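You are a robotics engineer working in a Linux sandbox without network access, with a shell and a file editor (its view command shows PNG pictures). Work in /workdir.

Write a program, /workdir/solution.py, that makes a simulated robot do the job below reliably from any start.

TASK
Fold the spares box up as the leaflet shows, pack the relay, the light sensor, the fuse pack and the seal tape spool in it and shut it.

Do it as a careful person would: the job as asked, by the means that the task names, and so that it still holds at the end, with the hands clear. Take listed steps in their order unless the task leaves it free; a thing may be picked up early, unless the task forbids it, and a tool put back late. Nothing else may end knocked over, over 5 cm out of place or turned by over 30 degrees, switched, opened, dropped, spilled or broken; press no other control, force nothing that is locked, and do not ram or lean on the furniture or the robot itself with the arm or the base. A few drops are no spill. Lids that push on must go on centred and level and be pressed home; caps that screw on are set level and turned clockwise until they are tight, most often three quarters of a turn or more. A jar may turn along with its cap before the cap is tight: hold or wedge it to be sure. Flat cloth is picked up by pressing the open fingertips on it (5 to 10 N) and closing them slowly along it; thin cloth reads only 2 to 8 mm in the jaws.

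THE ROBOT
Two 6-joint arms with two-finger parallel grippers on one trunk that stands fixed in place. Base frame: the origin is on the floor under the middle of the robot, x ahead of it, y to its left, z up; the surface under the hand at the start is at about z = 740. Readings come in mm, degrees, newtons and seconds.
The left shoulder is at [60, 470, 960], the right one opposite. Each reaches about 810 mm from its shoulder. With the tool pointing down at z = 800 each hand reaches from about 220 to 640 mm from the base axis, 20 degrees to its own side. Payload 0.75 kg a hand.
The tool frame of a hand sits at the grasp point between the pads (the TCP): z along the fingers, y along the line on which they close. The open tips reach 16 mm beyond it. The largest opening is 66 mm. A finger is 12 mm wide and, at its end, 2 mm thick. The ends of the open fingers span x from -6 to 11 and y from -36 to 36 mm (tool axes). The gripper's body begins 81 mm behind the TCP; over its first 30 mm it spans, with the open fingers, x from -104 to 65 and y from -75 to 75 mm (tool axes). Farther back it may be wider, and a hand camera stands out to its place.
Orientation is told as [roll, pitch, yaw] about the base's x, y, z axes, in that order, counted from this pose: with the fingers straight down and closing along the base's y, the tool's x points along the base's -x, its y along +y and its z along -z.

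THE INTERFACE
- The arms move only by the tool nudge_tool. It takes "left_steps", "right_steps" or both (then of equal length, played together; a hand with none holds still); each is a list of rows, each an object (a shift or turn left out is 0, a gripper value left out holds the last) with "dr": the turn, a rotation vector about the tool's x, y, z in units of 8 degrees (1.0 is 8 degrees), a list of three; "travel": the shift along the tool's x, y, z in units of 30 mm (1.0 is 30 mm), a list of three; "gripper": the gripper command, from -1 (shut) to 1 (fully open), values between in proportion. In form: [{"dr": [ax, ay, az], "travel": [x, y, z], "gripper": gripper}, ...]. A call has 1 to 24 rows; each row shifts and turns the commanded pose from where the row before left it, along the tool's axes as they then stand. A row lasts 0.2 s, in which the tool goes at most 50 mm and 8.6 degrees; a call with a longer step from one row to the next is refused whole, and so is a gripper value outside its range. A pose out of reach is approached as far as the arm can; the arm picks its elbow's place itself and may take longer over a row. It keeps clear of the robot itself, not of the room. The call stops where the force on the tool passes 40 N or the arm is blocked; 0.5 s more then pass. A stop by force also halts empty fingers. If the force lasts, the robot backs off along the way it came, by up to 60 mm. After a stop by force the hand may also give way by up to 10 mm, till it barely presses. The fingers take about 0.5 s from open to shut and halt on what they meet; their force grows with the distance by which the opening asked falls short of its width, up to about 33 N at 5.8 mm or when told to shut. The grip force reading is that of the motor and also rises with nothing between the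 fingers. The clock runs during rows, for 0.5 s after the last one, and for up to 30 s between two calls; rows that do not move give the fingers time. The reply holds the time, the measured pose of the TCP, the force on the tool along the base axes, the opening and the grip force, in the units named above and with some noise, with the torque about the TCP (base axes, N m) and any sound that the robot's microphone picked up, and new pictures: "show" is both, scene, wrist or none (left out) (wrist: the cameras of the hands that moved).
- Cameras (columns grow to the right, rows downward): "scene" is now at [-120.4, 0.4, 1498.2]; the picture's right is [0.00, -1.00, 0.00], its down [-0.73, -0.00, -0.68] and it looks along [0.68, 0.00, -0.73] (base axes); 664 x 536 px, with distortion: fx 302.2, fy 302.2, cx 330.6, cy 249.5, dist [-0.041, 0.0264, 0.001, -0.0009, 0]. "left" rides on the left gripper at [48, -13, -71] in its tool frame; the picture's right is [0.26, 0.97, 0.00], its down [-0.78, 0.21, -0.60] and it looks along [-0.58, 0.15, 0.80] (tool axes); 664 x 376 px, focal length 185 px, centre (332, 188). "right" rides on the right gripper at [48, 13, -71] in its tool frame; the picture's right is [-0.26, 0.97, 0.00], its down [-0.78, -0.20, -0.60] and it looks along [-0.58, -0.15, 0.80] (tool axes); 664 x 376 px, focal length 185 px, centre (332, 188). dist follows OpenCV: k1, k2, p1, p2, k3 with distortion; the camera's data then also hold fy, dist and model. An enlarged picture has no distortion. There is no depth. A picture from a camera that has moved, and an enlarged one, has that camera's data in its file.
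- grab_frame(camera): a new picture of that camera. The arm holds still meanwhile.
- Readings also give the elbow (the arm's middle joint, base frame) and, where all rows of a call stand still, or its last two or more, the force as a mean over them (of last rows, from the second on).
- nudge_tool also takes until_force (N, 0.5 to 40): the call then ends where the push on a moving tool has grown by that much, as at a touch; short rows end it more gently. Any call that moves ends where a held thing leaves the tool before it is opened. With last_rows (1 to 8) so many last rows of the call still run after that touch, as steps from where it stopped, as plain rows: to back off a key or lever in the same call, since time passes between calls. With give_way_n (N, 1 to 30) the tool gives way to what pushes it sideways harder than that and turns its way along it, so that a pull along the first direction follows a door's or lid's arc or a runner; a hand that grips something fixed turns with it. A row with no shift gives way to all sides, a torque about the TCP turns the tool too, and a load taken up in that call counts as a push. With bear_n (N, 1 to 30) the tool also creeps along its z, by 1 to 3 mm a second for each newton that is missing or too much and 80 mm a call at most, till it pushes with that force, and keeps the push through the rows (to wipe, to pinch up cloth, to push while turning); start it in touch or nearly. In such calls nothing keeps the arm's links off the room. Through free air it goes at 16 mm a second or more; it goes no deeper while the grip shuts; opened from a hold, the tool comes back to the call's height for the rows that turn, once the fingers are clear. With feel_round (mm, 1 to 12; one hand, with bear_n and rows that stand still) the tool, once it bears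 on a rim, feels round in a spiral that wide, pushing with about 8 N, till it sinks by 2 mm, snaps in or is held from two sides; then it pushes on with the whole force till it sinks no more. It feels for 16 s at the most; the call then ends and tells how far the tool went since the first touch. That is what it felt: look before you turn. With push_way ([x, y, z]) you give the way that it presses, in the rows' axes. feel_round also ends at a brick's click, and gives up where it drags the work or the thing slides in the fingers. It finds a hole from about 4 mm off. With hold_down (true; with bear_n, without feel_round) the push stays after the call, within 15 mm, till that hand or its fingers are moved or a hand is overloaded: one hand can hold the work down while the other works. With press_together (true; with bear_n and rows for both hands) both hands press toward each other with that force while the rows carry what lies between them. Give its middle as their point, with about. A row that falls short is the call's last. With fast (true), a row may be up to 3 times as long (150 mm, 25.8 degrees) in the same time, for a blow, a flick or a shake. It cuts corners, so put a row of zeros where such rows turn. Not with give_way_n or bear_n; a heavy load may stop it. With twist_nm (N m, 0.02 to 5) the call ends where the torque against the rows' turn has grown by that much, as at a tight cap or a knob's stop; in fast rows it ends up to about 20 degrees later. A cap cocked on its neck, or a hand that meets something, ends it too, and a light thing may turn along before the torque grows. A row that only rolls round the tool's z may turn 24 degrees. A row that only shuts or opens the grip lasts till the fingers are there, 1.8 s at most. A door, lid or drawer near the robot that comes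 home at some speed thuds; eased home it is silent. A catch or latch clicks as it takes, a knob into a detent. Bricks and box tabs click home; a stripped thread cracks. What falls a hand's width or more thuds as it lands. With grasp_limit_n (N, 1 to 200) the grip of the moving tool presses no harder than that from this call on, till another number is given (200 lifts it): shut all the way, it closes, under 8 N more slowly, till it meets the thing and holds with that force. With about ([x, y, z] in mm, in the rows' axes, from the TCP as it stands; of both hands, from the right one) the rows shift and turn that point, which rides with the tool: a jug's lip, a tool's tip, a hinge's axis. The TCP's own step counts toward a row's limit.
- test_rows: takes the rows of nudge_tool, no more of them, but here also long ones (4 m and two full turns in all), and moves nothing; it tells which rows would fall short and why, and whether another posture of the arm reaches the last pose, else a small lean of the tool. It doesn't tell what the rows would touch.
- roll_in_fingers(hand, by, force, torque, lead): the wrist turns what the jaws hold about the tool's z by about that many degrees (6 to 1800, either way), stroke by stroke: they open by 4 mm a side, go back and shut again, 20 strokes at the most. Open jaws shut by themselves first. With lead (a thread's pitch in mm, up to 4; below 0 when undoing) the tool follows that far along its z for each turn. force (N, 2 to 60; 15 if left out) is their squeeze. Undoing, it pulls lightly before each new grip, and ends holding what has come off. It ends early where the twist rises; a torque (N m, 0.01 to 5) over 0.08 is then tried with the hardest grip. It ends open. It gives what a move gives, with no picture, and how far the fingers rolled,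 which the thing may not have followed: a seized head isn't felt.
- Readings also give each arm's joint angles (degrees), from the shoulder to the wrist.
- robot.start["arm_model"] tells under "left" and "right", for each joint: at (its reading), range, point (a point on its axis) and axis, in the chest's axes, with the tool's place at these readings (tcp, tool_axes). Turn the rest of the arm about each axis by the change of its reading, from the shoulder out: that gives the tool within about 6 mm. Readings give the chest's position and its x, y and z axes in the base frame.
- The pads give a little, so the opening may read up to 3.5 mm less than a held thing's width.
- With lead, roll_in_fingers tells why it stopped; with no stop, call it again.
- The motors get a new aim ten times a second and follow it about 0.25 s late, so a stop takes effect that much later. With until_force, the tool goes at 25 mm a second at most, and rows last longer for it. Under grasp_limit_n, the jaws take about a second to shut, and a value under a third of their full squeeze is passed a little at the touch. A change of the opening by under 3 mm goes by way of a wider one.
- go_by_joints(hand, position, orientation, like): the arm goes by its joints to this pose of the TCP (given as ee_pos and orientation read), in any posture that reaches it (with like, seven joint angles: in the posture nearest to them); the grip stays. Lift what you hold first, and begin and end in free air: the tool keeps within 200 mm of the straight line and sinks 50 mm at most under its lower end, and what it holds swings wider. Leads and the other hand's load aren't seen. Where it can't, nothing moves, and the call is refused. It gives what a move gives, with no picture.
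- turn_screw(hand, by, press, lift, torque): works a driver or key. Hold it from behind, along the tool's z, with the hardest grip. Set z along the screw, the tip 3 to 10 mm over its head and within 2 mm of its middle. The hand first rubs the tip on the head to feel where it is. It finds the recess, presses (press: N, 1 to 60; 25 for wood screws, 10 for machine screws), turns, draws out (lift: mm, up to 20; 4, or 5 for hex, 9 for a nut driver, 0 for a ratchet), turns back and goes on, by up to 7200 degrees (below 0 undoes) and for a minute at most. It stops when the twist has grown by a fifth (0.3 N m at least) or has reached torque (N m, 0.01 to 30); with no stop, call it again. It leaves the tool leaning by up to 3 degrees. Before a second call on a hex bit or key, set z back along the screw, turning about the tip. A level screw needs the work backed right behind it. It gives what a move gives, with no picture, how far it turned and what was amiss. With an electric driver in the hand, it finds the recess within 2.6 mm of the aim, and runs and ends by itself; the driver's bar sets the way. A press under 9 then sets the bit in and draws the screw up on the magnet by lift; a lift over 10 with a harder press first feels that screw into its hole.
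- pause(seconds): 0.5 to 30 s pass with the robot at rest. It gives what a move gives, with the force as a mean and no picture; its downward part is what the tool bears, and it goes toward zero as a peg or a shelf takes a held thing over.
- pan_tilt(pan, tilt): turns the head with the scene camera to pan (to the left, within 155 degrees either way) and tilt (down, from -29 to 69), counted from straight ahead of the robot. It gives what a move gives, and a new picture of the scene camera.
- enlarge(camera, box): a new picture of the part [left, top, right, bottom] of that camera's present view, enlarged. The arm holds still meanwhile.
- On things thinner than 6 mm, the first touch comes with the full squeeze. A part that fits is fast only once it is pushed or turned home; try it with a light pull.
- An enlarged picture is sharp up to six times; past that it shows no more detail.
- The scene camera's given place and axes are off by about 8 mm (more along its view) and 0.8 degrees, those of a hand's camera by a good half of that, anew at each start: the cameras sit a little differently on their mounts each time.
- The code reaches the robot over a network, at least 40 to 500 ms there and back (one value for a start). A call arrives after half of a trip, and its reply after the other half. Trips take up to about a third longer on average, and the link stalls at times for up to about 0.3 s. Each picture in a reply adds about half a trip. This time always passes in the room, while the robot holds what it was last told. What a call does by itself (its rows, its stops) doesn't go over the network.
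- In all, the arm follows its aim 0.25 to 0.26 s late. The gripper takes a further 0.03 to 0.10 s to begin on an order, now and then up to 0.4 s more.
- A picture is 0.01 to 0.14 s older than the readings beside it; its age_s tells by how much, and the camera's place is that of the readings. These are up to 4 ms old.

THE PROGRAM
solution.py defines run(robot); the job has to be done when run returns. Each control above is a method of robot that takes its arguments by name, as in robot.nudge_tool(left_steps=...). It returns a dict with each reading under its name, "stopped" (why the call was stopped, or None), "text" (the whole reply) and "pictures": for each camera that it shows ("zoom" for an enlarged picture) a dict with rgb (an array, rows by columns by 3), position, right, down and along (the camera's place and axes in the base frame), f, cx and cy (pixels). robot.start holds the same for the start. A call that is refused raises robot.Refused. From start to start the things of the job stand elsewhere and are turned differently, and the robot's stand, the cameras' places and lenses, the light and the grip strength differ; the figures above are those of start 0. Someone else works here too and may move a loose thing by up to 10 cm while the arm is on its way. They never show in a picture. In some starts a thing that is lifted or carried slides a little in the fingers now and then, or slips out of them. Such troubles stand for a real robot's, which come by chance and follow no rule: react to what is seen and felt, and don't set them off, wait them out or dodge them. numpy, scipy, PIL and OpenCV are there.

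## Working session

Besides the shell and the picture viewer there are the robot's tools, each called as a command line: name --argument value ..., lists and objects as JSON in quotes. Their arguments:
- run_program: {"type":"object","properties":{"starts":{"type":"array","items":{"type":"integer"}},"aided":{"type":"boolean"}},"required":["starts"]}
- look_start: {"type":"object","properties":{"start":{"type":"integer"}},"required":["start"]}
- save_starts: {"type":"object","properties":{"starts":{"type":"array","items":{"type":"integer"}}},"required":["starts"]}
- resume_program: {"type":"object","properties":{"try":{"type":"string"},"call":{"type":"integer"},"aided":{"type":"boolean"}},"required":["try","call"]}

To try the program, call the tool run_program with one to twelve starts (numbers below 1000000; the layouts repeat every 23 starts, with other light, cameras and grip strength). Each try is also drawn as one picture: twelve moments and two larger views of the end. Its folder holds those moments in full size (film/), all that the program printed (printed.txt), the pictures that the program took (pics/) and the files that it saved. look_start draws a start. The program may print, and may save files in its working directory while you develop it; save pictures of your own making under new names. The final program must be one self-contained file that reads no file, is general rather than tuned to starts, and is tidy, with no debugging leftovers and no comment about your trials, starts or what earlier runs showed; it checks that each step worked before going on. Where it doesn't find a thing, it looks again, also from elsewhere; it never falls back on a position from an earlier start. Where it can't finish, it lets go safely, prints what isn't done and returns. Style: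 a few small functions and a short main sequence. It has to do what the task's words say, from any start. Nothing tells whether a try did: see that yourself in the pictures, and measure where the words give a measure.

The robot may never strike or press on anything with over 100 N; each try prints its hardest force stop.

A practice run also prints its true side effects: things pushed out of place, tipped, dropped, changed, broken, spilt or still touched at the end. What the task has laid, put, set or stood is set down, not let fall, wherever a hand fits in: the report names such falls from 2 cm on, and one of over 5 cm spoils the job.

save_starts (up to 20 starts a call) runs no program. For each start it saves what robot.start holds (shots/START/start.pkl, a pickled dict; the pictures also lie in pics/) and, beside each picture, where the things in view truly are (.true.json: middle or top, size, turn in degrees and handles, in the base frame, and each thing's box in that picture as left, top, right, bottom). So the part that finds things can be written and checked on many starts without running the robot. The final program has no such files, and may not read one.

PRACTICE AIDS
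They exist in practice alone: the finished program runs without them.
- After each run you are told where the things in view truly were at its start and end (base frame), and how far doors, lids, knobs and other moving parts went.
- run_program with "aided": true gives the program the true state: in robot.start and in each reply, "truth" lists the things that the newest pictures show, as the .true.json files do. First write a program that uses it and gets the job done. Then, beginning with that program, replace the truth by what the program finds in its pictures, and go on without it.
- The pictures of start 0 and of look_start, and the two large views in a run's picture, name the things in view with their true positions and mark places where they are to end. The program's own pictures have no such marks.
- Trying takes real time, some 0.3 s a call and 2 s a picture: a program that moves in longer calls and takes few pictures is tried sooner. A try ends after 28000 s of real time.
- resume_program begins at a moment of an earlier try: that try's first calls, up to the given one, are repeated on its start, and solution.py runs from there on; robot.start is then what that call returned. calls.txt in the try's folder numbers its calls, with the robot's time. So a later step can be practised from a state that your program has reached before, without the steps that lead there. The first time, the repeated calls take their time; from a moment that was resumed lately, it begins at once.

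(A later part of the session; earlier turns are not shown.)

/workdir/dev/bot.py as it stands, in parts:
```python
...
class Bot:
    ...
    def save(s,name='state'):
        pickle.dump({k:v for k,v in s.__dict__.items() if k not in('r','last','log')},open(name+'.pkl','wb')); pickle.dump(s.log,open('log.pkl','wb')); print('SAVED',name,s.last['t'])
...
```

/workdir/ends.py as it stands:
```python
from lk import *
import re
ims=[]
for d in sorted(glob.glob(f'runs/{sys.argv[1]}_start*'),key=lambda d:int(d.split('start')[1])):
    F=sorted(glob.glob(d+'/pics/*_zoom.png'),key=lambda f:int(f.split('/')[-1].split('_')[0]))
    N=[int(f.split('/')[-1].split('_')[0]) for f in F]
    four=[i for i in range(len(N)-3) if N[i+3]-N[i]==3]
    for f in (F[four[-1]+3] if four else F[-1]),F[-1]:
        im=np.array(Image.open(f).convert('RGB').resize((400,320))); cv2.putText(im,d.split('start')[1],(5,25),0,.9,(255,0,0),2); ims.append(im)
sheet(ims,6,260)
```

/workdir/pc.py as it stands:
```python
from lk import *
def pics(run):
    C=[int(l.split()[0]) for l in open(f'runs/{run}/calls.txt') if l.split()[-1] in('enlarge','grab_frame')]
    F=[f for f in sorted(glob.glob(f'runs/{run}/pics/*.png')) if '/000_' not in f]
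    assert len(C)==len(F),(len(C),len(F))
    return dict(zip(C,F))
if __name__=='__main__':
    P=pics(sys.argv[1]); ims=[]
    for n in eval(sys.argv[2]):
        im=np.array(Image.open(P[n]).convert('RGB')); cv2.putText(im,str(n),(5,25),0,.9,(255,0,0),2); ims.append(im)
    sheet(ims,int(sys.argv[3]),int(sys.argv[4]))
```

run_program --starts '[1003,1006,1009,1012,1015,1018,1021,1024,1027,1030]'

```text
start 1003: the program ran to its end; ended at 1143 s after 526 calls; force stops 0; side effects: none; picture: runs/097_start1003/film.png
truly, at the start (base frame, mm): spares box middle [441.0, 60.0, 741.0], turned -172.0 degrees; relay middle [364.0, 315.0, 750.0], turned -6.0 degrees; spares box inside top [441.0, 58.0, 743.0], turned -172.0 degrees; light sensor middle [571.0, 279.0, 749.0], turned 104.0 degrees; fuse pack middle [523.0, -368.0, 749.0], turned -173.0 degrees; seal tape spool middle [412.0, -331.0, 748.0], turned -111.0 degrees; spares box right lid wing middle [368.0, -141.0, 741.0], turned to 0.0 degrees (shut 90.0, open 0.0); spares box lid flap middle [479.0, -210.0, 741.0], turned to 0.0 degrees (shut 90.0, open 0.0); spares box lid middle [467.0, -124.0, 741.0], turned to -0.0 degrees (shut 90.0, open 0.0); spares box right front ear middle [317.0, 141.0, 741.0], turned to -0.0 degrees (shut 90.0, open 0.0); spares box right back ear middle [345.0, -50.0, 741.0], turned to 0.0 degrees (shut 90.0, open 0.0); spares box right side middle [331.0, 44.0, 741.0], turned to 0.0 degrees (shut 90.0, open 0.0); spares box front wall middle [427.0, 155.0, 741.0], turned to -0.0 degrees (shut 90.0, open 0.0); spares box wall top middle [423.0, 182.0, 741.0], turned to -0.0 degrees (shut 90.0, open 0.0); spares box inner wall middle [420.0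, 209.0, 741.0], turned to 0.0 degrees (shut 90.0, open 0.0); spares box back wall middle [454.0, -35.0, 741.0], turned to -0.0 degrees (shut 90.0, open 0.0)
truly, at the end (base frame, mm): spares box middle [423.0, 19.0, 741.0], turned -171.0 degrees; spares box inside top [423.0, 17.0, 743.0], turned -171.0 degrees; light sensor middle [462.0, 41.0, 752.0], turned 98.0 degrees; fuse pack middle [378.0, 25.0, 752.0], turned -81.0 degrees; spares box wall top middle [412.0, 87.0, 789.0], turned to 92.5 degrees (shut 90.0, open 0.0); spares box right front ear middle [356.0, 78.0, 766.0], turned to 89.6 degrees (shut 90.0, open 0.0); spares box front wall middle [412.0, 90.0, 766.0], turned to 89.4 degrees (shut 90.0, open 0.0); spares box lid flap middle [414.0, 79.0, 770.0], turned to 87.1 degrees (shut 90.0, open 0.0); spares box inner wall middle [413.0, 83.0, 766.0], turned to 86.7 degrees (shut 90.0, open 0.0); spares box right back ear middle [374.0, -57.0, 766.0], turned to 91.3 degrees (shut 90.0, open 0.0); spares box back wall middle [434.0, -53.0, 766.0], turned to 87.5 degrees (shut 90.0, open 0.0); spares box lid middle [424.0, 12.0, 789.0], turned to 92.5 degrees (shut 90.0, open 0.0); spares box right lid wing middle [345.0, 3.0, 771.0], turned to 97.3 degrees (shut 90.0, open 0.0); spares box right side middle [337.0, 6.0, 766.0], turned to 89.7 degrees (shut 90.0, open 0.0); spares box left lid wing middle [500.0, 27.0, 772.0], turned to 102.9 degrees (shut 90.0, open 0.0); spares box left side middle [508.0, 32.0, 766.0], turned to 89.9 degrees (shut 90.0, open 0.0)
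truly, parts that move: spares box right lid wing turns from 90 (shut) to 0 (open) degrees: 0 at the start, 0 to 164.4 on the way, 97.3 at the end; spares box lid flap turns from 90 (shut) to 0 (open) degrees: 0 at the start, 0 to 134.9 on the way, 87.1 at the end; spares box lid turns from 90 (shut) to 0 (open) degrees: -0 at the start, -3 to 92.8 on the way, 92.5 at the end; spares box right front ear turns from 90 (shut) to 0 (open) degrees: -0 at the start, -58.1 to 165.5 on the way, 89.6 at the end; spares box right back ear turns from 90 (shut) to 0 (open) degrees: 0 at the start, -58 to 163.8 on the way, 91.3 at the end; spares box right side turns from 90 (shut) to 0 (open) degrees: 0 at the start, 0 to 154.6 on the way, 89.7 at the end; spares box front wall turns from 90 (shut) to 0 (open) degrees: -0 at the start, -0 to 91.3 on the way, 89.4 at the end; spares box wall top turns from 90 (shut) to 0 (open) degrees: -0 at the start, -0 to 97.6 on the way, 92.5 at the end
The box is folded, packed and shut.

start 1006: the program ran to its end; ended at 1139 s after 544 calls; force stops 0; side effects: none; picture: runs/097_start1006/film.png
truly, at the start (base frame, mm): spares box middle [448.0, 21.0, 741.0], turned -159.0 degrees; relay middle [523.0, 423.0, 750.0], turned 92.0 degrees; spares box inside top [448.0, 19.0, 743.0], turned -159.0 degrees; light sensor middle [561.0, 229.0, 749.0], turned 103.0 degrees; fuse pack middle [667.0, -216.0, 749.0], turned 149.0 degrees; seal tape spool middle [640.0, -307.0, 748.0], turned 106.0 degrees; spares box inner wall middle [393.0, 161.0, 741.0], turned to 0.0 degrees (shut 90.0, open 0.0); spares box wall top middle [403.0, 136.0, 741.0], turned to -0.0 degrees (shut 90.0, open 0.0); spares box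 front wall middle [413.0, 110.0, 741.0], turned to -0.0 degrees (shut 90.0, open 0.0); spares box right front ear middle [309.0, 71.0, 741.0], turned to -0.0 degrees (shut 90.0, open 0.0); spares box left front ear middle [515.0, 152.0, 741.0], turned to -0.0 degrees (shut 90.0, open 0.0); spares box right side middle [345.0, -19.0, 741.0], turned to 0.0 degrees (shut 90.0, open 0.0); spares box left side middle [551.0, 61.0, 741.0], turned to 0.0 degrees (shut 90.0, open 0.0); spares box back wall middle [483.0, -68.0, 741.0], turned to -0.0 degrees (shut 90.0, open 0.0); spares box right back ear middle [380.0, -108.0, 741.0], turned to 0.0 degrees (shut 90.0, open 0.0); spares box left back ear middle [585.0, -27.0, 741.0], turned to 0.0 degrees (shut 90.0, open 0.0)
truly, at the end (base frame, mm): spares box middle [413.0, 5.0, 741.0], turned -169.0 degrees; spares box inside top [413.0, 3.0, 743.0], turned -169.0 degrees; light sensor middle [449.0, 33.0, 752.0], turned 101.0 degrees; fuse pack middle [370.0, 14.0, 752.0], turned -81.0 degrees; seal tape spool middle [420.0, -25.0, 751.0], turned -154.0 degrees; spares box wall top middle [400.0, 72.0, 789.0], turned to 92.4 degrees (shut 90.0, open 0.0); spares box right back ear middle [367.0, -72.0, 766.0], turned to 92.0 degrees (shut 90.0, open 0.0); spares box right front ear middle [343.0, 61.0, 766.0], turned to 89.6 degrees (shut 90.0, open 0.0); spares box front wall middle [399.0, 76.0, 766.0], turned to 89.4 degrees (shut 90.0, open 0.0); spares box lid flap middle [401.0, 64.0, 769.0], turned to 86.8 degrees (shut 90.0, open 0.0); spares box inner wall middle [400.0, 69.0, 766.0], turned to 86.7 degrees (shut 90.0, open 0.0); spares box back wall middle [427.0, -66.0, 766.0], turned to 87.6 degrees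 (shut 90.0, open 0.0); spares box right lid wing middle [336.0, -14.0, 771.0], turned to 99.1 degrees (shut 90.0, open 0.0); spares box lid middle [414.0, -2.0, 789.0], turned to 92.9 degrees (shut 90.0, open 0.0); spares box right side middle [328.0, -11.0, 766.0], turned to 89.7 degrees (shut 90.0, open 0.0); spares box left lid wing middle [490.0, 16.0, 771.0], turned to 102.7 degrees (shut 90.0, open 0.0)
truly, parts that move: spares box inner wall turns from 90 (shut) to 0 (open) degrees: 0 at the start, 0 to 110.6 on the way, 86.7 at the end; spares box wall top turns from 90 (shut) to 0 (open) degrees: -0 at the start, -0 to 96.6 on the way, 92.4 at the end; spares box front wall turns from 90 (shut) to 0 (open) degrees: -0 at the start, -0 to 91.4 on the way, 89.4 at the end; spares box right front ear turns from 90 (shut) to 0 (open) degrees: -0 at the start, -73.1 to 167.5 on the way, 89.6 at the end; spares box left front ear turns from 90 (shut) to 0 (open) degrees: -0 at the start, -55.4 to 164.9 on the way, 89.6 at the end; spares box right side turns from 90 (shut) to 0 (open) degrees: 0 at the start, 0 to 160.1 on the way, 89.7 at the end; spares box left side turns from 90 (shut) to 0 (open) degrees: 0 at the start, 0 to 155.2 on the way, 89.7 at the end; spares box back wall turns from 90 (shut) to 0 (open) degrees: -0 at the start, -1.1 to 90.5 on the way, 87.6 at the end
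The box is folded, packed and shut.

start 1009: the program ran to its end; ended at 1208 s after 558 calls; force stops 0; side effects: none; picture: runs/097_start1009/film.png
truly, at the start (base frame, mm): spares box middle [363.0, -19.0, 741.0], turned -146.0 degrees; relay middle [586.0, 224.0, 750.0], turned -136.0 degrees; spares box inside top [364.0, -20.0, 743.0], turned -146.0 degrees; light sensor middle [315.0, 260.0, 749.0], turned -32.0 degrees; fuse pack middle [319.0, -283.0, 749.0], turned -98.0 degrees; seal tape spool middle [363.0, -432.0, 748.0], turned -159.0 degrees; spares box inner wall middle [280.0, 107.0, 741.0], turned to 0.0 degrees (shut 90.0, open 0.0); spares box wall top middle [295.0, 84.0, 741.0], turned to -0.0 degrees (shut 90.0, open 0.0); spares box front wall middle [310.0, 61.0, 741.0], turned to -0.0 degrees (shut 90.0, open 0.0); spares box left front ear middle [401.0, 124.0, 741.0], turned to -0.0 degrees (shut 90.0, open 0.0); spares box right back ear middle [324.0, -159.0, 741.0], turned to 0.0 degrees (shut 90.0, open 0.0); spares box right lid wing middle [385.0, -232.0, 741.0], turned to 0.0 degrees (shut 90.0, open 0.0); spares box right side middle [271.0, -80.0, 741.0], turned to 0.0 degrees (shut 90.0, open 0.0); spares box back wall middle [416.0, -98.0, 741.0], turned to -0.0 degrees (shut 90.0, open 0.0); spares box left side middle [456.0, 43.0, 741.0], turned to 0.0 degrees (shut 90.0, open 0.0); spares box right front ear middle [217.0, 1.0, 741.0], turned to -0.0 degrees (shut 90.0, open 0.0)
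truly, at the end (base frame, mm): spares box middle [423.0, 27.0, 741.0], turned -157.0 degrees; spares box inside top [424.0, 25.0, 743.0], turned -157.0 degrees; light sensor middle [458.0, 54.0, 752.0], turned -69.0 degrees; spares box wall top middle [396.0, 90.0, 789.0], turned to 91.0 degrees (shut 90.0, open 0.0); spares box front wall middle [395.0, 93.0, 766.0], turned to 89.4 degrees (shut 90.0, open 0.0); spares box lid flap middle [399.0, 82.0, 770.0], turned to 87.2 degrees (shut 90.0, open 0.0); spares box inner wall middle [397.0, 86.0, 766.0], turned to 88.1 degrees (shut 90.0, open 0.0); spares box right front ear middle [344.0, 68.0, 765.0], turned to 89.6 degrees (shut 90.0, open 0.0); spares box right back ear middle [395.0, -59.0, 765.0], turned to 90.7 degrees (shut 90.0, open 0.0); spares box lid middle [426.0, 21.0, 790.0], turned to 92.4 degrees (shut 90.0, open 0.0); spares box right lid wing middle [351.0, -8.0, 772.0], turned to 97.5 degrees (shut 90.0, open 0.0); spares box back wall middle [451.0, -40.0, 766.0], turned to 87.4 degrees (shut 90.0, open 0.0); spares box right side middle [344.0, -7.0, 766.0], turned to 91.4 degrees (shut 90.0, open 0.0); spares box left lid wing middle [496.0, 54.0, 772.0], turned to 102.6 degrees (shut 90.0, open 0.0); spares box left side middle [502.0, 61.0, 766.0], turned to 90.6 degrees (shut 90.0, open 0.0)
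truly, parts that move: spares box inner wall turns from 90 (shut) to 0 (open) degrees: 0 at the start, 0 to 110.3 on the way, 88.1 at the end; spares box wall top turns from 90 (shut) to 0 (open) degrees: -0 at the start, -0.1 to 98.5 on the way, 91 at the end; spares box front wall turns from 90 (shut) to 0 (open) degrees: -0 at the start, -0 to 91.1 on the way, 89.4 at the end; spares box left front ear turns from 90 (shut) to 0 (open) degrees: -0 at the start, -71.9 to 165.2 on the way, 89.6 at the end; spares box right back ear turns from 90 (shut) to 0 (open) degrees: 0 at the start, -30.6 to 163.8 on the way, 90.7 at the end; spares box right lid wing turns from 90 (shut) to 0 (open) degrees: 0 at the start, 0 to 164.1 on the way, 97.5 at the end; spares box right side turns from 90 (shut) to 0 (open) degrees: 0 at the start, 0 to 147.3 on the way, 91.4 at the end; spares box back wall turns from 90 (shut) to 0 (open) degrees: -0 at the start, -1.1 to 90.5 on the way, 87.4 at the end
shutting the lid: not yet
The box is folded, packed and shut.

start 1012: the program ran to its end; ended at 1035 s after 559 calls; force stops 0; side effects: none; picture: runs/097_start1012/film.png
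truly, at the start (base frame, mm): spares box middle [466.0, -14.0, 741.0], turned 164.0 degrees; relay middle [506.0, 218.0, 750.0], turned 64.0 degrees; spares box inside top [465.0, -15.0, 743.0], turned 164.0 degrees; light sensor middle [516.0, 350.0, 749.0], turned -75.0 degrees; fuse pack middle [489.0, -383.0, 749.0], turned 138.0 degrees; seal tape spool middle [345.0, -340.0, 748.0], turned 47.0 degrees; spares box right lid wing middle [318.0, -169.0, 741.0], turned to 0.0 degrees (shut 90.0, open 0.0); spares box right back ear middle [333.0, -75.0, 741.0], turned to 0.0 degrees (shut 90.0, open 0.0); spares box right front ear middle [386.0, 110.0, 741.0], turned to -0.0 degrees (shut 90.0, open 0.0); spares box lid middle [415.0, -193.0, 741.0], turned to -0.0 degrees (shut 90.0, open 0.0); spares box right side middle [359.0, 16.0, 741.0], turned to 0.0 degrees (shut 90.0, open 0.0); spares box back wall middle [440.0, -106.0, 741.0], turned to -0.0 degrees (shut 90.0, open 0.0); spares box lid flap middle [392.0, -276.0, 741.0], turned to 0.0 degrees (shut 90.0, open 0.0); spares box front wall middle [492.0, 79.0, 741.0], turned to -0.0 degrees (shut 90.0, open 0.0); spares box wall top middle [499.0, 105.0, 741.0], turned to -0.0 degrees (shut 90.0, open 0.0); spares box inner wall middle [506.0, 131.0, 741.0], turned to 0.0 degrees (shut 90.0, open 0.0)
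truly, at the end (base frame, mm): spares box middle [416.0, 19.0, 741.0], turned -171.0 degrees; spares box inside top [416.0, 18.0, 743.0], turned -171.0 degrees; light sensor middle [458.0, 32.0, 752.0], turned -83.0 degrees; fuse pack middle [373.0, 20.0, 752.0], turned 97.0 degrees; spares box wall top middle [405.0, 87.0, 789.0], turned to 93.2 degrees (shut 90.0, open 0.0); spares box right front ear middle [348.0, 77.0, 766.0], turned to 89.6 degrees (shut 90.0, open 0.0); spares box front wall middle [404.0, 90.0, 766.0], turned to 89.4 degrees (shut 90.0, open 0.0); spares box lid flap middle [406.0, 79.0, 768.0], turned to 86.4 degrees (shut 90.0, open 0.0); spares box inner wall middle [405.0, 83.0, 765.0], turned to 85.9 degrees (shut 90.0, open 0.0); spares box right back ear middle [368.0, -57.0, 766.0], turned to 91.0 degrees (shut 90.0, open 0.0); spares box lid middle [417.0, 12.0, 789.0], turned to 93.2 degrees (shut 90.0, open 0.0); spares box back wall middle [428.0, -52.0, 766.0], turned to 87.6 degrees (shut 90.0, open 0.0); spares box right lid wing middle [338.0, 2.0, 771.0], turned to 97.6 degrees (shut 90.0, open 0.0); spares box right side middle [331.0, 5.0, 766.0], turned to 89.8 degrees (shut 90.0, open 0.0); spares box left lid wing middle [494.0, 28.0, 771.0], turned to 102.5 degrees (shut 90.0, open 0.0); spares box left back ear middle [486.0, -38.0, 766.0], turned to 90.5 degrees (shut 90.0, open 0.0)
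truly, parts that move: spares box right lid wing turns from 90 (shut) to 0 (open) degrees: 0 at the start, 0 to 164.4 on the way, 97.6 at the end; spares box right back ear turns from 90 (shut) to 0 (open) degrees: 0 at the start, -74.8 to 166.1 on the way, 91 at the end; spares box right front ear turns from 90 (shut) to 0 (open) degrees: -0 at the start, -71.5 to 166.5 on the way, 89.6 at the end; spares box lid turns from 90 (shut) to 0 (open) degrees: -0 at the start, -2.1 to 93.5 on the way, 93.2 at the end; spares box right side turns from 90 (shut) to 0 (open) degrees: 0 at the start, 0 to 159.7 on the way, 89.8 at the end; spares box back wall turns from 90 (shut) to 0 (open) degrees: -0 at the start, -0.7 to 90.6 on the way, 87.6 at the end; spares box lid flap turns from 90 (shut) to 0 (open) degrees: 0 at the start, 0 to 132.8 on the way, 86.4 at the end; spares box front wall turns from 90 (shut) to 0 (open) degrees: -0 at the start, -0.3 to 91.3 on the way, 89.4 at the end
packing the light sensor: the jaws have missed it
packing the light sensor: not yet
folding the flap: the edge does not lift
folding the flap: not yet
The box is folded, packed and shut.

start 1015: the program ran to its end; ended at 1088 s after 535 calls; force stops 0; side effects: none; picture: runs/097_start1015/film.png
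truly, at the start (base frame, mm): spares box middle [408.0, -30.0, 741.0], turned 7.0 degrees; relay middle [418.0, 323.0, 750.0], turned -177.0 degrees; spares box inside top [408.0, -28.0, 743.0], turned 7.0 degrees; light sensor middle [662.0, 258.0, 749.0], turned 22.0 degrees; fuse pack middle [433.0, -308.0, 749.0], turned 10.0 degrees; seal tape spool middle [562.0, -346.0, 748.0], turned 73.0 degrees; spares box left lid wing middle [284.0, 145.0, 741.0], turned to 0.0 degrees (shut 90.0, open 0.0); spares box lid middle [384.0, 155.0, 741.0], turned to 0.0 degrees (shut 90.0, open 0.0); spares box left back ear middle [286.0, 50.0, 741.0], turned to 0.0 degrees (shut 90.0, open 0.0); spares box back wall middle [396.0, 65.0, 741.0], turned to -0.0 degrees (shut 90.0, open 0.0); spares box lid flap middle [373.0, 240.0, 741.0], turned to 0.0 degrees (shut 90.0, open 0.0); spares box left front ear middle [311.0, -141.0, 741.0], turned to -0.0 degrees (shut 90.0, open 0.0); spares box right lid wing middle [483.0, 171.0, 741.0], turned to 0.0 degrees (shut 90.0, open 0.0); spares box left side middle [298.0, -44.0, 741.0], turned to 0.0 degrees (shut 90.0, open 0.0); spares box right back ear middle [505.0, 79.0, 741.0], turned to 0.0 degrees (shut 90.0, open 0.0); spares box front wall middle [421.0, -125.0, 741.0], turned to -0.0 degrees (shut 90.0, open 0.0)
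truly, at the end (base frame, mm): spares box middle [416.0, -9.0, 741.0], turned -9.0 degrees; spares box inside top [416.0, -7.0, 743.0], turned -9.0 degrees; light sensor middle [371.0, -26.0, 752.0], turned -98.0 degrees; spares box wall top middle [406.0, -76.0, 790.0], turned to 86.2 degrees (shut 90.0, open 0.0); spares box left front ear middle [349.0, -68.0, 766.0], turned to 89.6 degrees (shut 90.0, open 0.0); spares box front wall middle [405.0, -80.0, 766.0], turned to 89.4 degrees (shut 90.0, open 0.0); spares box left back ear middle [367.0, 67.0, 766.0], turned to 92.1 degrees (shut 90.0, open 0.0); spares box inner wall middle [406.0, -73.0, 766.0], turned to 92.9 degrees (shut 90.0, open 0.0); spares box lid flap middle [407.0, -68.0, 764.0], turned to 85.1 degrees (shut 90.0, open 0.0); spares box back wall middle [427.0, 63.0, 766.0], turned to 87.8 degrees (shut 90.0, open 0.0); spares box lid middle [417.0, -2.0, 787.0], turned to 94.7 degrees (shut 90.0, open 0.0); spares box left lid wing middle [338.0, 8.0, 768.0], turned to 96.4 degrees (shut 90.0, open 0.0); spares box left side middle [331.0, 4.0, 766.0], turned to 89.8 degrees (shut 90.0, open 0.0); spares box right lid wing middle [494.0, -16.0, 769.0], turned to 102.7 degrees (shut 90.0, open 0.0)
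truly, parts that move: spares box left lid wing turns from 90 (shut) to 0 (open) degrees: 0 at the start, 0 to 162.2 on the way, 96.4 at the end; spares box lid turns from 90 (shut) to 0 (open) degrees: 0 at the start, -1.1 to 94.7 on the way, 94.7 at the end; spares box left back ear turns from 90 (shut) to 0 (open) degrees: 0 at the start, -67.2 to 165.5 on the way, 92.1 at the end; spares box back wall turns from 90 (shut) to 0 (open) degrees: -0 at the start, -1.2 to 90.7 on the way, 87.8 at the end; spares box lid flap turns from 90 (shut) to 0 (open) degrees: 0 at the start, 0 to 136.5 on the way, 85.1 at the end; spares box left front ear turns from 90 (shut) to 0 (open) degrees: -0 at the start, -63.3 to 161.2 on the way, 89.6 at the end; spares box right lid wing turns from 90 (shut) to 0 (open) degrees: 0 at the start, 0 to 172 on the way, 102.7 at the end; spares box left side turns from 90 (shut) to 0 (open) degrees: 0 at the start, 0 to 157.3 on the way, 89.8 at the end
packing the fuse pack: stopped in row 12 (right hand): the held thing left the tool; the commanded pose is now the measured one
packing the fuse pack: not yet
The box is folded, packed and shut.

start 1018: the program ran to its end; ended at 1107 s after 545 calls; force stops 0; side effects: none; picture: runs/097_start1018/film.png
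truly, at the start (base frame, mm): spares box middle [439.0, -125.0, 741.0], turned 156.0 degrees; relay middle [328.0, 253.0, 750.0], turned 129.0 degrees; spares box inside top [439.0, -127.0, 743.0], turned 156.0 degrees; light sensor middle [509.0, 300.0, 749.0], turned 53.0 degrees; fuse pack middle [642.0, -409.0, 749.0], turned -171.0 degrees; seal tape spool middle [527.0, -374.0, 748.0], turned -13.0 degrees; spares box right front ear middle [379.0, 9.0, 741.0], turned to -0.0 degrees (shut 90.0, open 0.0); spares box lid middle [363.0, -295.0, 741.0], turned to -0.0 degrees (shut 90.0, open 0.0); spares box back wall middle [400.0, -213.0, 741.0], turned to -0.0 degrees (shut 90.0, open 0.0); spares box left lid wing middle [453.0, -339.0, 741.0], turned to 0.0 degrees (shut 90.0, open 0.0); spares box lid flap middle [327.0, -374.0, 741.0], turned to 0.0 degrees (shut 90.0, open 0.0); spares box right lid wing middle [270.0, -257.0, 741.0], turned to 0.0 degrees (shut 90.0, open 0.0); spares box right side middle [339.0, -80.0, 741.0], turned to 0.0 degrees (shut 90.0, open 0.0); spares box left back ear middle [501.0, -258.0, 741.0], turned to 0.0 degrees (shut 90.0, open 0.0); spares box right back ear middle [300.0, -167.0, 741.0], turned to 0.0 degrees (shut 90.0, open 0.0); spares box wall top middle [490.0, -13.0, 741.0], turned to -0.0 degrees (shut 90.0, open 0.0)
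truly, at the end (base frame, mm): spares box middle [422.0, 12.0, 741.0], turned -169.0 degrees; spares box inside top [422.0, 11.0, 743.0], turned -169.0 degrees; light sensor middle [458.0, 43.0, 752.0], turned 101.0 degrees; spares box wall top middle [409.0, 80.0, 790.0], turned to 88.9 degrees (shut 90.0, open 0.0); spares box right front ear middle [353.0, 69.0, 766.0], turned to 89.6 degrees (shut 90.0, open 0.0); spares box front wall middle [409.0, 83.0, 766.0], turned to 89.4 degrees (shut 90.0, open 0.0); spares box lid flap middle [411.0, 72.0, 772.0], turned to 87.8 degrees (shut 90.0, open 0.0); spares box right back ear middle [376.0, -66.0, 766.0], turned to 89.6 degrees (shut 90.0, open 0.0); spares box inner wall middle [410.0, 76.0, 766.0], turned to 90.2 degrees (shut 90.0, open 0.0); spares box back wall middle [436.0, -59.0, 766.0], turned to 87.3 degrees (shut 90.0, open 0.0); spares box lid middle [423.0, 5.0, 791.0], turned to 91.7 degrees (shut 90.0, open 0.0); spares box right lid wing middle [344.0, -6.0, 773.0], turned to 95.9 degrees (shut 90.0, open 0.0); spares box right side middle [337.0, -4.0, 766.0], turned to 89.8 degrees (shut 90.0, open 0.0); spares box left back ear middle [493.0, -44.0, 766.0], turned to 89.4 degrees (shut 90.0, open 0.0); spares box left lid wing middle [500.0, 23.0, 773.0], turned to 102.7 degrees (shut 90.0, open 0.0)
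truly, parts that move: spares box right front ear turns from 90 (shut) to 0 (open) degrees: -0 at the start, -71.6 to 167.4 on the way, 89.6 at the end; spares box lid turns from 90 (shut) to 0 (open) degrees: -0 at the start, -2.7 to 92.2 on the way, 91.7 at the end; spares box back wall turns from 90 (shut) to 0 (open) degrees: -0 at the start, -0.7 to 90.6 on the way, 87.3 at the end; spares box left lid wing turns from 90 (shut) to 0 (open) degrees: 0 at the start, 0 to 172 on the way, 102.7 at the end; spares box lid flap turns from 90 (shut) to 0 (open) degrees: 0 at the start, 0 to 137.2 on the way, 87.8 at the end; spares box right lid wing turns from 90 (shut) to 0 (open) degrees: 0 at the start, 0 to 163.1 on the way, 95.9 at the end; spares box right side turns from 90 (shut) to 0 (open) degrees: 0 at the start, 0 to 159.8 on the way, 89.8 at the end; spares box left back ear turns from 90 (shut) to 0 (open) degrees: 0 at the start, -53.6 to 163.2 on the way, 89.4 at the end
The box is folded, packed and shut.

start 1021: the program ran to its end; ended at 987 s after 525 calls; force stops 0; side effects: none; picture: runs/097_start1021/film.png
truly, at the start (base frame, mm): spares box middle [469.0, 86.0, 741.0], turned 149.0 degrees; relay middle [366.0, 324.0, 750.0], turned 112.0 degrees; spares box inside top [468.0, 84.0, 743.0], turned 149.0 degrees; light sensor middle [654.0, 343.0, 749.0], turned 145.0 degrees; fuse pack middle [595.0, -365.0, 749.0], turned -83.0 degrees; seal tape spool middle [375.0, -349.0, 748.0], turned 9.0 degrees; spares box lid flap middle [329.0, -148.0, 741.0], turned to 0.0 degrees (shut 90.0, open 0.0); spares box lid middle [374.0, -74.0, 741.0], turned to 0.0 degrees (shut 90.0, open 0.0); spares box right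 lid wing middle [286.0, -25.0, 741.0], turned to 0.0 degrees (shut 90.0, open 0.0); spares box right side middle [374.0, 143.0, 741.0], turned to 0.0 degrees (shut 90.0, open 0.0); spares box left lid wing middle [458.0, -128.0, 741.0], turned to 0.0 degrees (shut 90.0, open 0.0); spares box right back ear middle [326.0, 61.0, 741.0], turned to 0.0 degrees (shut 90.0, open 0.0); spares box back wall middle [420.0, 4.0, 741.0], turned to -0.0 degrees (shut 90.0, open 0.0); spares box right front ear middle [425.0, 226.0, 741.0], turned to -0.0 degrees (shut 90.0, open 0.0); spares box left back ear middle [515.0, -53.0, 741.0], turned to 0.0 degrees (shut 90.0, open 0.0); spares box front wall middle [519.0, 168.0, 741.0], turned to -0.0 degrees (shut 90.0, open 0.0)
truly, at the end (base frame, mm): spares box middle [415.0, 19.0, 741.0], turned -171.0 degrees; spares box inside top [415.0, 17.0, 743.0], turned -171.0 degrees; light sensor middle [456.0, 47.0, 752.0], turned 99.0 degrees; spares box wall top middle [403.0, 86.0, 790.0], turned to 87.8 degrees (shut 90.0, open 0.0); spares box right front ear middle [347.0, 77.0, 766.0], turned to 89.6 degrees (shut 90.0, open 0.0); spares box front wall middle [403.0, 89.0, 766.0], turned to 89.4 degrees (shut 90.0, open 0.0); spares box inner wall middle [404.0, 82.0, 766.0], turned to 91.4 degrees (shut 90.0, open 0.0); spares box lid flap middle [405.0, 78.0, 764.0], turned to 84.8 degrees (shut 90.0, open 0.0); spares box right back ear middle [367.0, -57.0, 766.0], turned to 92.1 degrees (shut 90.0, open 0.0); spares box back wall middle [426.0, -53.0, 766.0], turned to 87.8 degrees (shut 90.0, open 0.0); spares box lid middle [416.0, 12.0, 786.0], turned to 94.9 degrees (shut 90.0, open 0.0); spares box right side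 middle [329.0, 4.0, 766.0], turned to 89.9 degrees (shut 90.0, open 0.0); spares box right lid wing middle [336.0, 1.0, 768.0], turned to 96.0 degrees (shut 90.0, open 0.0); spares box left lid wing middle [492.0, 27.0, 769.0], turned to 102.6 degrees (shut 90.0, open 0.0); spares box left side middle [500.0, 33.0, 766.0], turned to 89.9 degrees (shut 90.0, open 0.0)
truly, parts that move: spares box lid flap turns from 90 (shut) to 0 (open) degrees: 0 at the start, 0 to 137.6 on the way, 84.8 at the end; spares box lid turns from 90 (shut) to 0 (open) degrees: 0 at the start, -2.8 to 95.1 on the way, 94.9 at the end; spares box right lid wing turns from 90 (shut) to 0 (open) degrees: 0 at the start, 0 to 161.1 on the way, 96 at the end; spares box right side turns from 90 (shut) to 0 (open) degrees: 0 at the start, 0 to 160.3 on the way, 89.9 at the end; spares box left lid wing turns from 90 (shut) to 0 (open) degrees: 0 at the start, 0 to 172 on the way, 102.6 at the end; spares box right back ear turns from 90 (shut) to 0 (open) degrees: 0 at the start, -76.8 to 168.3 on the way, 92.1 at the end; spares box back wall turns from 90 (shut) to 0 (open) degrees: -0 at the start, -1.1 to 90.7 on the way, 87.8 at the end; spares box right front ear turns from 90 (shut) to 0 (open) degrees: -0 at the start, -76.8 to 165.2 on the way, 89.6 at the end
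The box is folded, packed and shut.

start 1024: the program ran to its end; ended at 972 s after 537 calls; force stops 0; side effects: none; picture: runs/097_start1024/film.png
truly, at the start (base frame, mm): spares box middle [407.0, 50.0, 741.0], turned -162.0 degrees; relay middle [303.0, 290.0, 750.0], turned 164.0 degrees; spares box inside top [407.0, 49.0, 743.0], turned -162.0 degrees; light sensor middle [389.0, 335.0, 749.0], turned -69.0 degrees; fuse pack middle [549.0, -311.0, 749.0], turned -9.0 degrees; seal tape spool middle [321.0, -372.0, 748.0], turned 14.0 degrees; spares box right lid wing middle [371.0, -161.0, 741.0], turned to 0.0 degrees (shut 90.0, open 0.0); spares box right back ear middle [332.0, -75.0, 741.0], turned to 0.0 degrees (shut 90.0, open 0.0); spares box wall top middle [368.0, 167.0, 741.0], turned to -0.0 degrees (shut 90.0, open 0.0); spares box inner wall middle [360.0, 193.0, 741.0], turned to 0.0 degrees (shut 90.0, open 0.0); spares box front wall middle [377.0, 141.0, 741.0], turned to -0.0 degrees (shut 90.0, open 0.0); spares box right front ear middle [271.0, 108.0, 741.0], turned to -0.0 degrees (shut 90.0, open 0.0); spares box lid middle [465.0, -126.0, 741.0], turned to -0.0 degrees (shut 90.0, open 0.0); spares box back wall middle [437.0, -41.0, 741.0], turned to -0.0 degrees (shut 90.0, open 0.0); spares box right side middle [302.0, 16.0, 741.0], turned to 0.0 degrees (shut 90.0, open 0.0); spares box left front ear middle [481.0, 178.0, 741.0], turned to -0.0 degrees (shut 90.0, open 0.0)
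truly, at the end (base frame, mm): spares box middle [427.0, 6.0, 741.0], turned -170.0 degrees; spares box inside top [428.0, 4.0, 743.0], turned -170.0 degrees; light sensor middle [465.0, 22.0, 752.0], turned -80.0 degrees; fuse pack middle [381.0, 13.0, 752.0], turned -81.0 degrees; spares box wall top middle [415.0, 73.0, 790.0], turned to 86.2 degrees (shut 90.0, open 0.0); spares box right back ear middle [381.0, -72.0, 766.0], turned to 90.2 degrees (shut 90.0, open 0.0); spares box right front ear middle [359.0, 63.0, 766.0], turned to 89.6 degrees (shut 90.0, open 0.0); spares box front wall middle [414.0, 76.0, 766.0], turned to 89.4 degrees (shut 90.0, open 0.0); spares box inner wall middle [416.0, 69.0, 766.0], turned to 92.9 degrees (shut 90.0, open 0.0); spares box lid flap middle [416.0, 65.0, 764.0], turned to 84.6 degrees (shut 90.0, open 0.0); spares box back wall middle [440.0, -66.0, 766.0], turned to 87.6 degrees (shut 90.0, open 0.0); spares box right lid wing middle [349.0, -13.0, 768.0], turned to 96.5 degrees (shut 90.0, open 0.0); spares box lid middle [428.0, -1.0, 786.0], turned to 95.1 degrees (shut 90.0, open 0.0); spares box right side middle [342.0, -10.0, 766.0], turned to 89.8 degrees (shut 90.0, open 0.0); spares box left back ear middle [498.0, -51.0, 766.0], turned to 89.7 degrees (shut 90.0, open 0.0)
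truly, parts that move: spares box right lid wing turns from 90 (shut) to 0 (open) degrees: 0 at the start, 0 to 162.3 on the way, 96.5 at the end; spares box right back ear turns from 90 (shut) to 0 (open) degrees: 0 at the start, -67.9 to 164.7 on the way, 90.2 at the end; spares box wall top turns from 90 (shut) to 0 (open) degrees: -0 at the start, -0 to 97.5 on the way, 86.2 at the end; spares box inner wall turns from 90 (shut) to 0 (open) degrees: 0 at the start, 0 to 109.6 on the way, 92.9 at the end; spares box front wall turns from 90 (shut) to 0 (open) degrees: -0 at the start, -0.1 to 91.3 on the way, 89.4 at the end; spares box right front ear turns from 90 (shut) to 0 (open) degrees: -0 at the start, -64.1 to 164.2 on the way, 89.6 at the end; spares box lid turns from 90 (shut) to 0 (open) degrees: -0 at the start, -1.1 to 95.1 on the way, 95.1 at the end; spares box back wall turns from 90 (shut) to 0 (open) degrees: -0 at the start, -1.3 to 90.5 on the way, 87.6 at the end
The box is folded, packed and shut.

start 1027: the program ran to its end; ended at 926 s after 530 calls; force stops 0; side effects: none; picture: runs/097_start1027/film.png
truly, at the start (base frame, mm): spares box middle [408.0, -40.0, 741.0], turned -152.0 degrees; relay middle [467.0, 246.0, 750.0], turned -125.0 degrees; spares box inside top [409.0, -41.0, 743.0], turned -152.0 degrees; light sensor middle [611.0, 371.0, 749.0], turned 123.0 degrees; fuse pack middle [330.0, -331.0, 749.0], turned 8.0 degrees; seal tape spool middle [582.0, -360.0, 748.0], turned 39.0 degrees; spares box right lid wing middle [408.0, -254.0, 741.0], turned to 0.0 degrees (shut 90.0, open 0.0); spares box inner wall middle [338.0, 93.0, 741.0], turned to 0.0 degrees (shut 90.0, open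 0.0); spares box right back ear middle [355.0, -176.0, 741.0], turned to 0.0 degrees (shut 90.0, open 0.0); spares box wall top middle [350.0, 69.0, 741.0], turned to -0.0 degrees (shut 90.0, open 0.0); spares box lid middle [495.0, -205.0, 741.0], turned to -0.0 degrees (shut 90.0, open 0.0); spares box front wall middle [363.0, 45.0, 741.0], turned to -0.0 degrees (shut 90.0, open 0.0); spares box back wall middle [452.0, -125.0, 741.0], turned to -0.0 degrees (shut 90.0, open 0.0); spares box lid flap middle [535.0, -281.0, 741.0], turned to 0.0 degrees (shut 90.0, open 0.0); spares box left front ear middle [460.0, 98.0, 741.0], turned to -0.0 degrees (shut 90.0, open 0.0); spares box right front ear middle [265.0, -5.0, 741.0], turned to -0.0 degrees (shut 90.0, open 0.0)
truly, at the end (base frame, mm): spares box middle [415.0, 14.0, 741.0], turned -170.0 degrees; spares box inside top [415.0, 12.0, 743.0], turned -170.0 degrees; light sensor middle [452.0, 42.0, 752.0], turned 101.0 degrees; spares box wall top middle [403.0, 81.0, 789.0], turned to 93.1 degrees (shut 90.0, open 0.0); spares box right front ear middle [346.0, 71.0, 766.0], turned to 89.6 degrees (shut 90.0, open 0.0); spares box front wall middle [402.0, 85.0, 766.0], turned to 89.4 degrees (shut 90.0, open 0.0); spares box right back ear middle [369.0, -63.0, 766.0], turned to 90.9 degrees (shut 90.0, open 0.0); spares box inner wall middle [403.0, 78.0, 765.0], turned to 86.1 degrees (shut 90.0, open 0.0); spares box lid flap middle [404.0, 73.0, 768.0], turned to 86.4 degrees (shut 90.0, open 0.0); spares box back wall middle [428.0, -57.0, 766.0], turned to 87.6 degrees (shut 90.0, open 0.0); spares box lid middle [416.0, 7.0, 788.0], turned to 93.3 degrees (shut 90.0, open 0.0); spares box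 right lid wing middle [338.0, -5.0, 770.0], turned to 98.1 degrees (shut 90.0, open 0.0); spares box right side middle [330.0, -2.0, 766.0], turned to 89.7 degrees (shut 90.0, open 0.0); spares box left lid wing middle [493.0, 24.0, 771.0], turned to 102.6 degrees (shut 90.0, open 0.0)
truly, parts that move: spares box right lid wing turns from 90 (shut) to 0 (open) degrees: 0 at the start, 0 to 165.7 on the way, 98.1 at the end; spares box inner wall turns from 90 (shut) to 0 (open) degrees: 0 at the start, 0 to 109.5 on the way, 86.1 at the end; spares box right back ear turns from 90 (shut) to 0 (open) degrees: 0 at the start, -75.3 to 163.3 on the way, 90.9 at the end; spares box wall top turns from 90 (shut) to 0 (open) degrees: -0 at the start, -0 to 94.5 on the way, 93.1 at the end; spares box lid turns from 90 (shut) to 0 (open) degrees: -0 at the start, -4 to 94.2 on the way, 93.3 at the end; spares box front wall turns from 90 (shut) to 0 (open) degrees: -0 at the start, -0 to 91.4 on the way, 89.4 at the end; spares box back wall turns from 90 (shut) to 0 (open) degrees: -0 at the start, -0.8 to 90.5 on the way, 87.6 at the end; spares box lid flap turns from 90 (shut) to 0 (open) degrees: 0 at the start, 0 to 136.6 on the way, 86.4 at the end
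The box is folded, packed and shut.

start 1030: the program ran to its end; ended at 953 s after 535 calls; force stops 0; side effects: none; picture: runs/097_start1030/film.png
truly, at the start (base frame, mm): spares box middle [378.0, -135.0, 741.0], turned 34.0 degrees; relay middle [360.0, 236.0, 750.0], turned 7.0 degrees; spares box inside top [377.0, -134.0, 743.0], turned 34.0 degrees; light sensor middle [615.0, 314.0, 749.0], turned 77.0 degrees; fuse pack middle [635.0, -327.0, 749.0], turned 28.0 degrees; seal tape spool middle [370.0, -454.0, 748.0], turned 42.0 degrees; spares box right lid wing middle [355.0, 78.0, 741.0], turned to 0.0 degrees (shut 90.0, open 0.0); spares box lid middle [274.0, 19.0, 741.0], turned to -0.0 degrees (shut 90.0, open 0.0); spares box right back ear middle [416.0, 6.0, 741.0], turned to 0.0 degrees (shut 90.0, open 0.0); spares box lid flap middle [225.0, 90.0, 741.0], turned to 0.0 degrees (shut 90.0, open 0.0); spares box back wall middle [324.0, -56.0, 741.0], turned to -0.0 degrees (shut 90.0, open 0.0); spares box front wall middle [432.0, -214.0, 741.0], turned to -0.0 degrees (shut 90.0, open 0.0); spares box left side middle [286.0, -197.0, 741.0], turned to 0.0 degrees (shut 90.0, open 0.0); spares box left front ear middle [341.0, -278.0, 741.0], turned to -0.0 degrees (shut 90.0, open 0.0); spares box wall top middle [447.0, -237.0, 741.0], turned to -0.0 degrees (shut 90.0, open 0.0); spares box right side middle [470.0, -73.0, 741.0], turned to -0.0 degrees (shut 90.0, open 0.0)
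truly, at the end (base frame, mm): spares box middle [424.0, -14.0, 741.0], turned -11.0 degrees; relay middle [421.0, -19.0, 753.0], turned 72.0 degrees; spares box inside top [424.0, -12.0, 743.0], turned -11.0 degrees; light sensor middle [379.0, -14.0, 752.0], turned 79.0 degrees; fuse pack middle [460.0, -40.0, 752.0], turned 78.0 degrees; seal tape spool middle [428.0, 31.0, 751.0], turned 86.0 degrees; spares box wall top middle [410.0, -81.0, 790.0], turned to 88.6 degrees (shut 90.0, open 0.0); spares box left front ear middle [354.0, -70.0, 766.0], turned to 89.6 degrees (shut 90.0, open 0.0); spares box front wall middle [410.0, -84.0, 766.0], turned to 89.4 degrees (shut 90.0, open 0.0); spares box lid flap middle [412.0, -73.0, 772.0], turned to 87.8 degrees (shut 90.0, open 0.0); spares box inner wall middle [411.0, -77.0, 766.0], turned to 90.6 degrees (shut 90.0, open 0.0); spares box left back ear middle [379.0, 64.0, 766.0], turned to 91.2 degrees (shut 90.0, open 0.0); spares box back wall middle [438.0, 57.0, 766.0], turned to 87.5 degrees (shut 90.0, open 0.0); spares box lid middle [425.0, -7.0, 790.0], turned to 91.7 degrees (shut 90.0, open 0.0); spares box left lid wing middle [347.0, 6.0, 773.0], turned to 98.0 degrees (shut 90.0, open 0.0); spares box left side middle [339.0, 3.0, 766.0], turned to 89.8 degrees (shut 90.0, open 0.0)
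truly, parts that move: spares box right lid wing turns from 90 (shut) to 0 (open) degrees: 0 at the start, 0 to 172 on the way, 102.7 at the end; spares box lid turns from 90 (shut) to 0 (open) degrees: -0 at the start, -3 to 94 on the way, 91.7 at the end; spares box right back ear turns from 90 (shut) to 0 (open) degrees: 0 at the start, -61.2 to 163.3 on the way, 92 at the end; spares box lid flap turns from 90 (shut) to 0 (open) degrees: 0 at the start, -0.3 to 135 on the way, 87.8 at the end; spares box back wall turns from 90 (shut) to 0 (open) degrees: -0 at the start, -0.8 to 90.7 on the way, 87.5 at the end; spares box front wall turns from 90 (shut) to 0 (open) degrees: -0 at the start, -0 to 91.3 on the way, 89.4 at the end; spares box left side turns from 90 (shut) to 0 (open) degrees: 0 at the start, 0 to 160 on the way, 89.8 at the end; spares box left front ear turns from 90 (shut) to 0 (open) degrees: -0 at the start, -73.6 to 164.7 on the way, 89.6 at the end
packing the seal tape spool: the jaws have missed it
packing the seal tape spool: not yet
The box is folded, packed and shut.
```

```bash
cd /workdir && md5sum solution.py sol_plain_2.py && python3 ends.py 097 && cp pics/m.png pics/m_ends.png && ls runs/097_start1009/pics | grep png | tail -16 | tr '\n' ' ' && awk '$1>=495' runs/097_start1009/calls.txt | awk '{printf "%s:%s ",$1,substr($4,1,5)}'
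```

```text
f88a5505f2f4e3d94c3508e3fb5fb7a7  solution.py
f88a5505f2f4e3d94c3508e3fb5fb7a7  sol_plain_2.py
522_zoom.png 523_zoom.png 525_zoom.png 542_zoom.png 544_zoom.png 558_zoom.png 571_zoom.png 572_zoom.png 575_zoom.png 589_zoom.png 590_zoom.png 603_zoom.png 604_zoom.png 607_zoom.png 612_zoom.png 613_zoom.png 495:nudge 496:go_by 497:nudge 498:nudge 499:nudge 500:nudge 501:nudge 502:nudge 503:go_by 504:go_by 505:nudge 506:enlar 507:nudge 508:nudge 509:nudge 510:nudge 511:nudge 512:nudge 513:nudge 514:nudge 515:go_by 516:go_by 517:pause 518:enlar 519:enlar 520:go_by 521:nudge 522:enlar 523:nudge 524:nudge 525:nudge 526:go_by 527:nudge 528:nudge 529:nudge 530:nudge 531:nudge 532:go_by 533:go_by 534:nudge 535:enlar 536:enlar 537:nudge 538:nudge 539:nudge 540:nudge 541:nudge 542:nudge 543:nudge 544:nudge 545:go_by 546:go_by 547:pause 548:enlar 549:enlar 550:go_by 551:nudge 552:enlar 553:nudge 554:nudge 555:go_by 556:pause 557:enlar 558:enlar 
```

View /workdir/pics/m_ends.png

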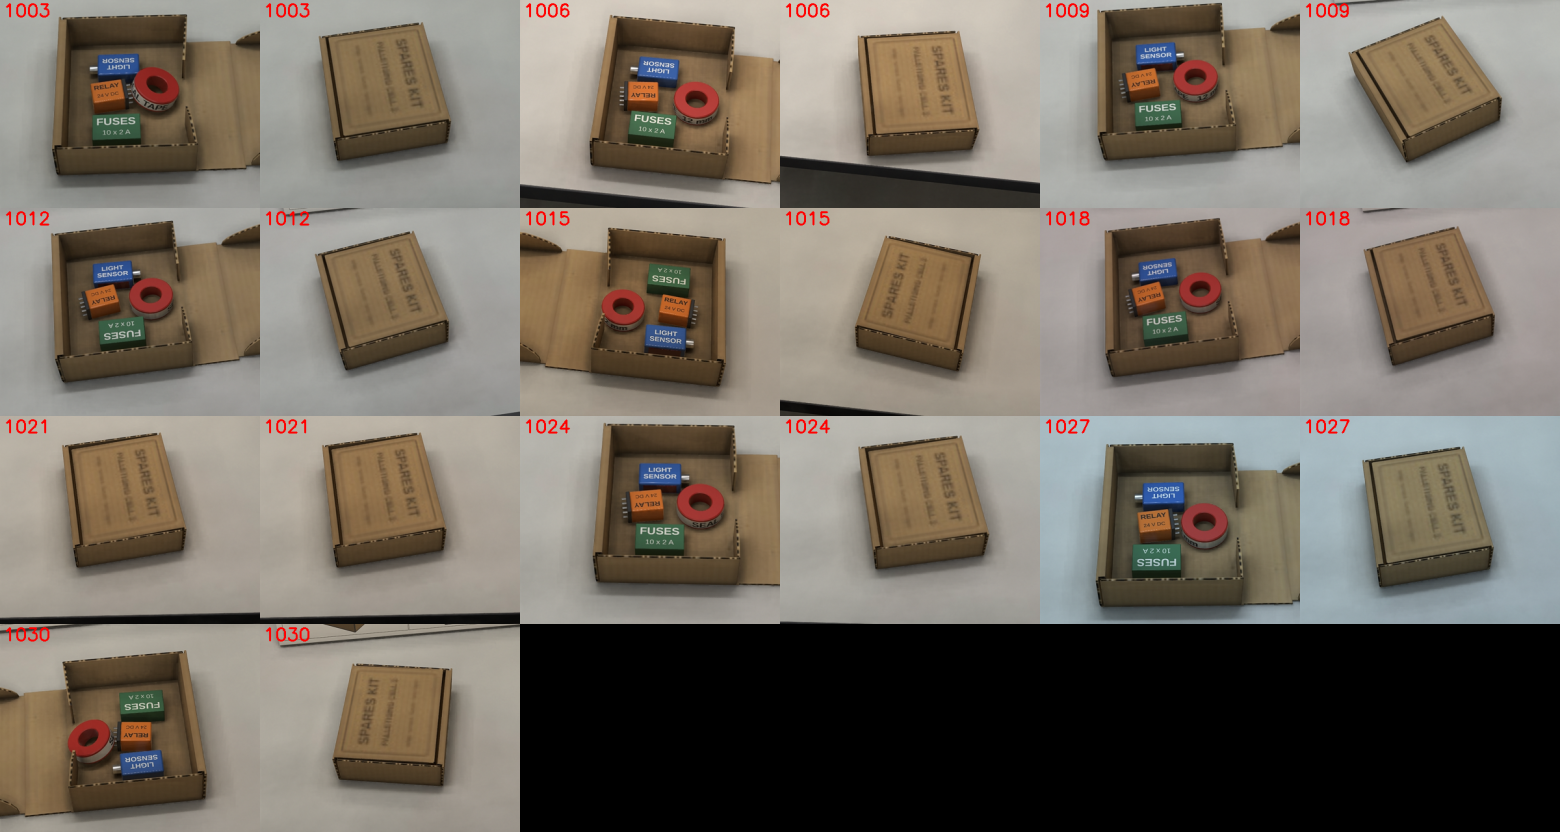

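```bash
cd /workdir && python3 pc.py 097_start1009 "[k for k in P if k>=470][:8]" 4 330 && cp pics/m.png pics/a.png; python3 pc.py 097_start1021 "list(P)[-13:-9]" 4 330 && python3 -c "
from PIL import Image
a=Image.open('pics/a.png');b=Image.open('pics/m.png');c=Image.new('RGB',(a.width,a.height+b.height));c.paste(a,(0,0));c.paste(b,(0,a.height));c.save('pics/m.png')"
```

```text
(no output)
```

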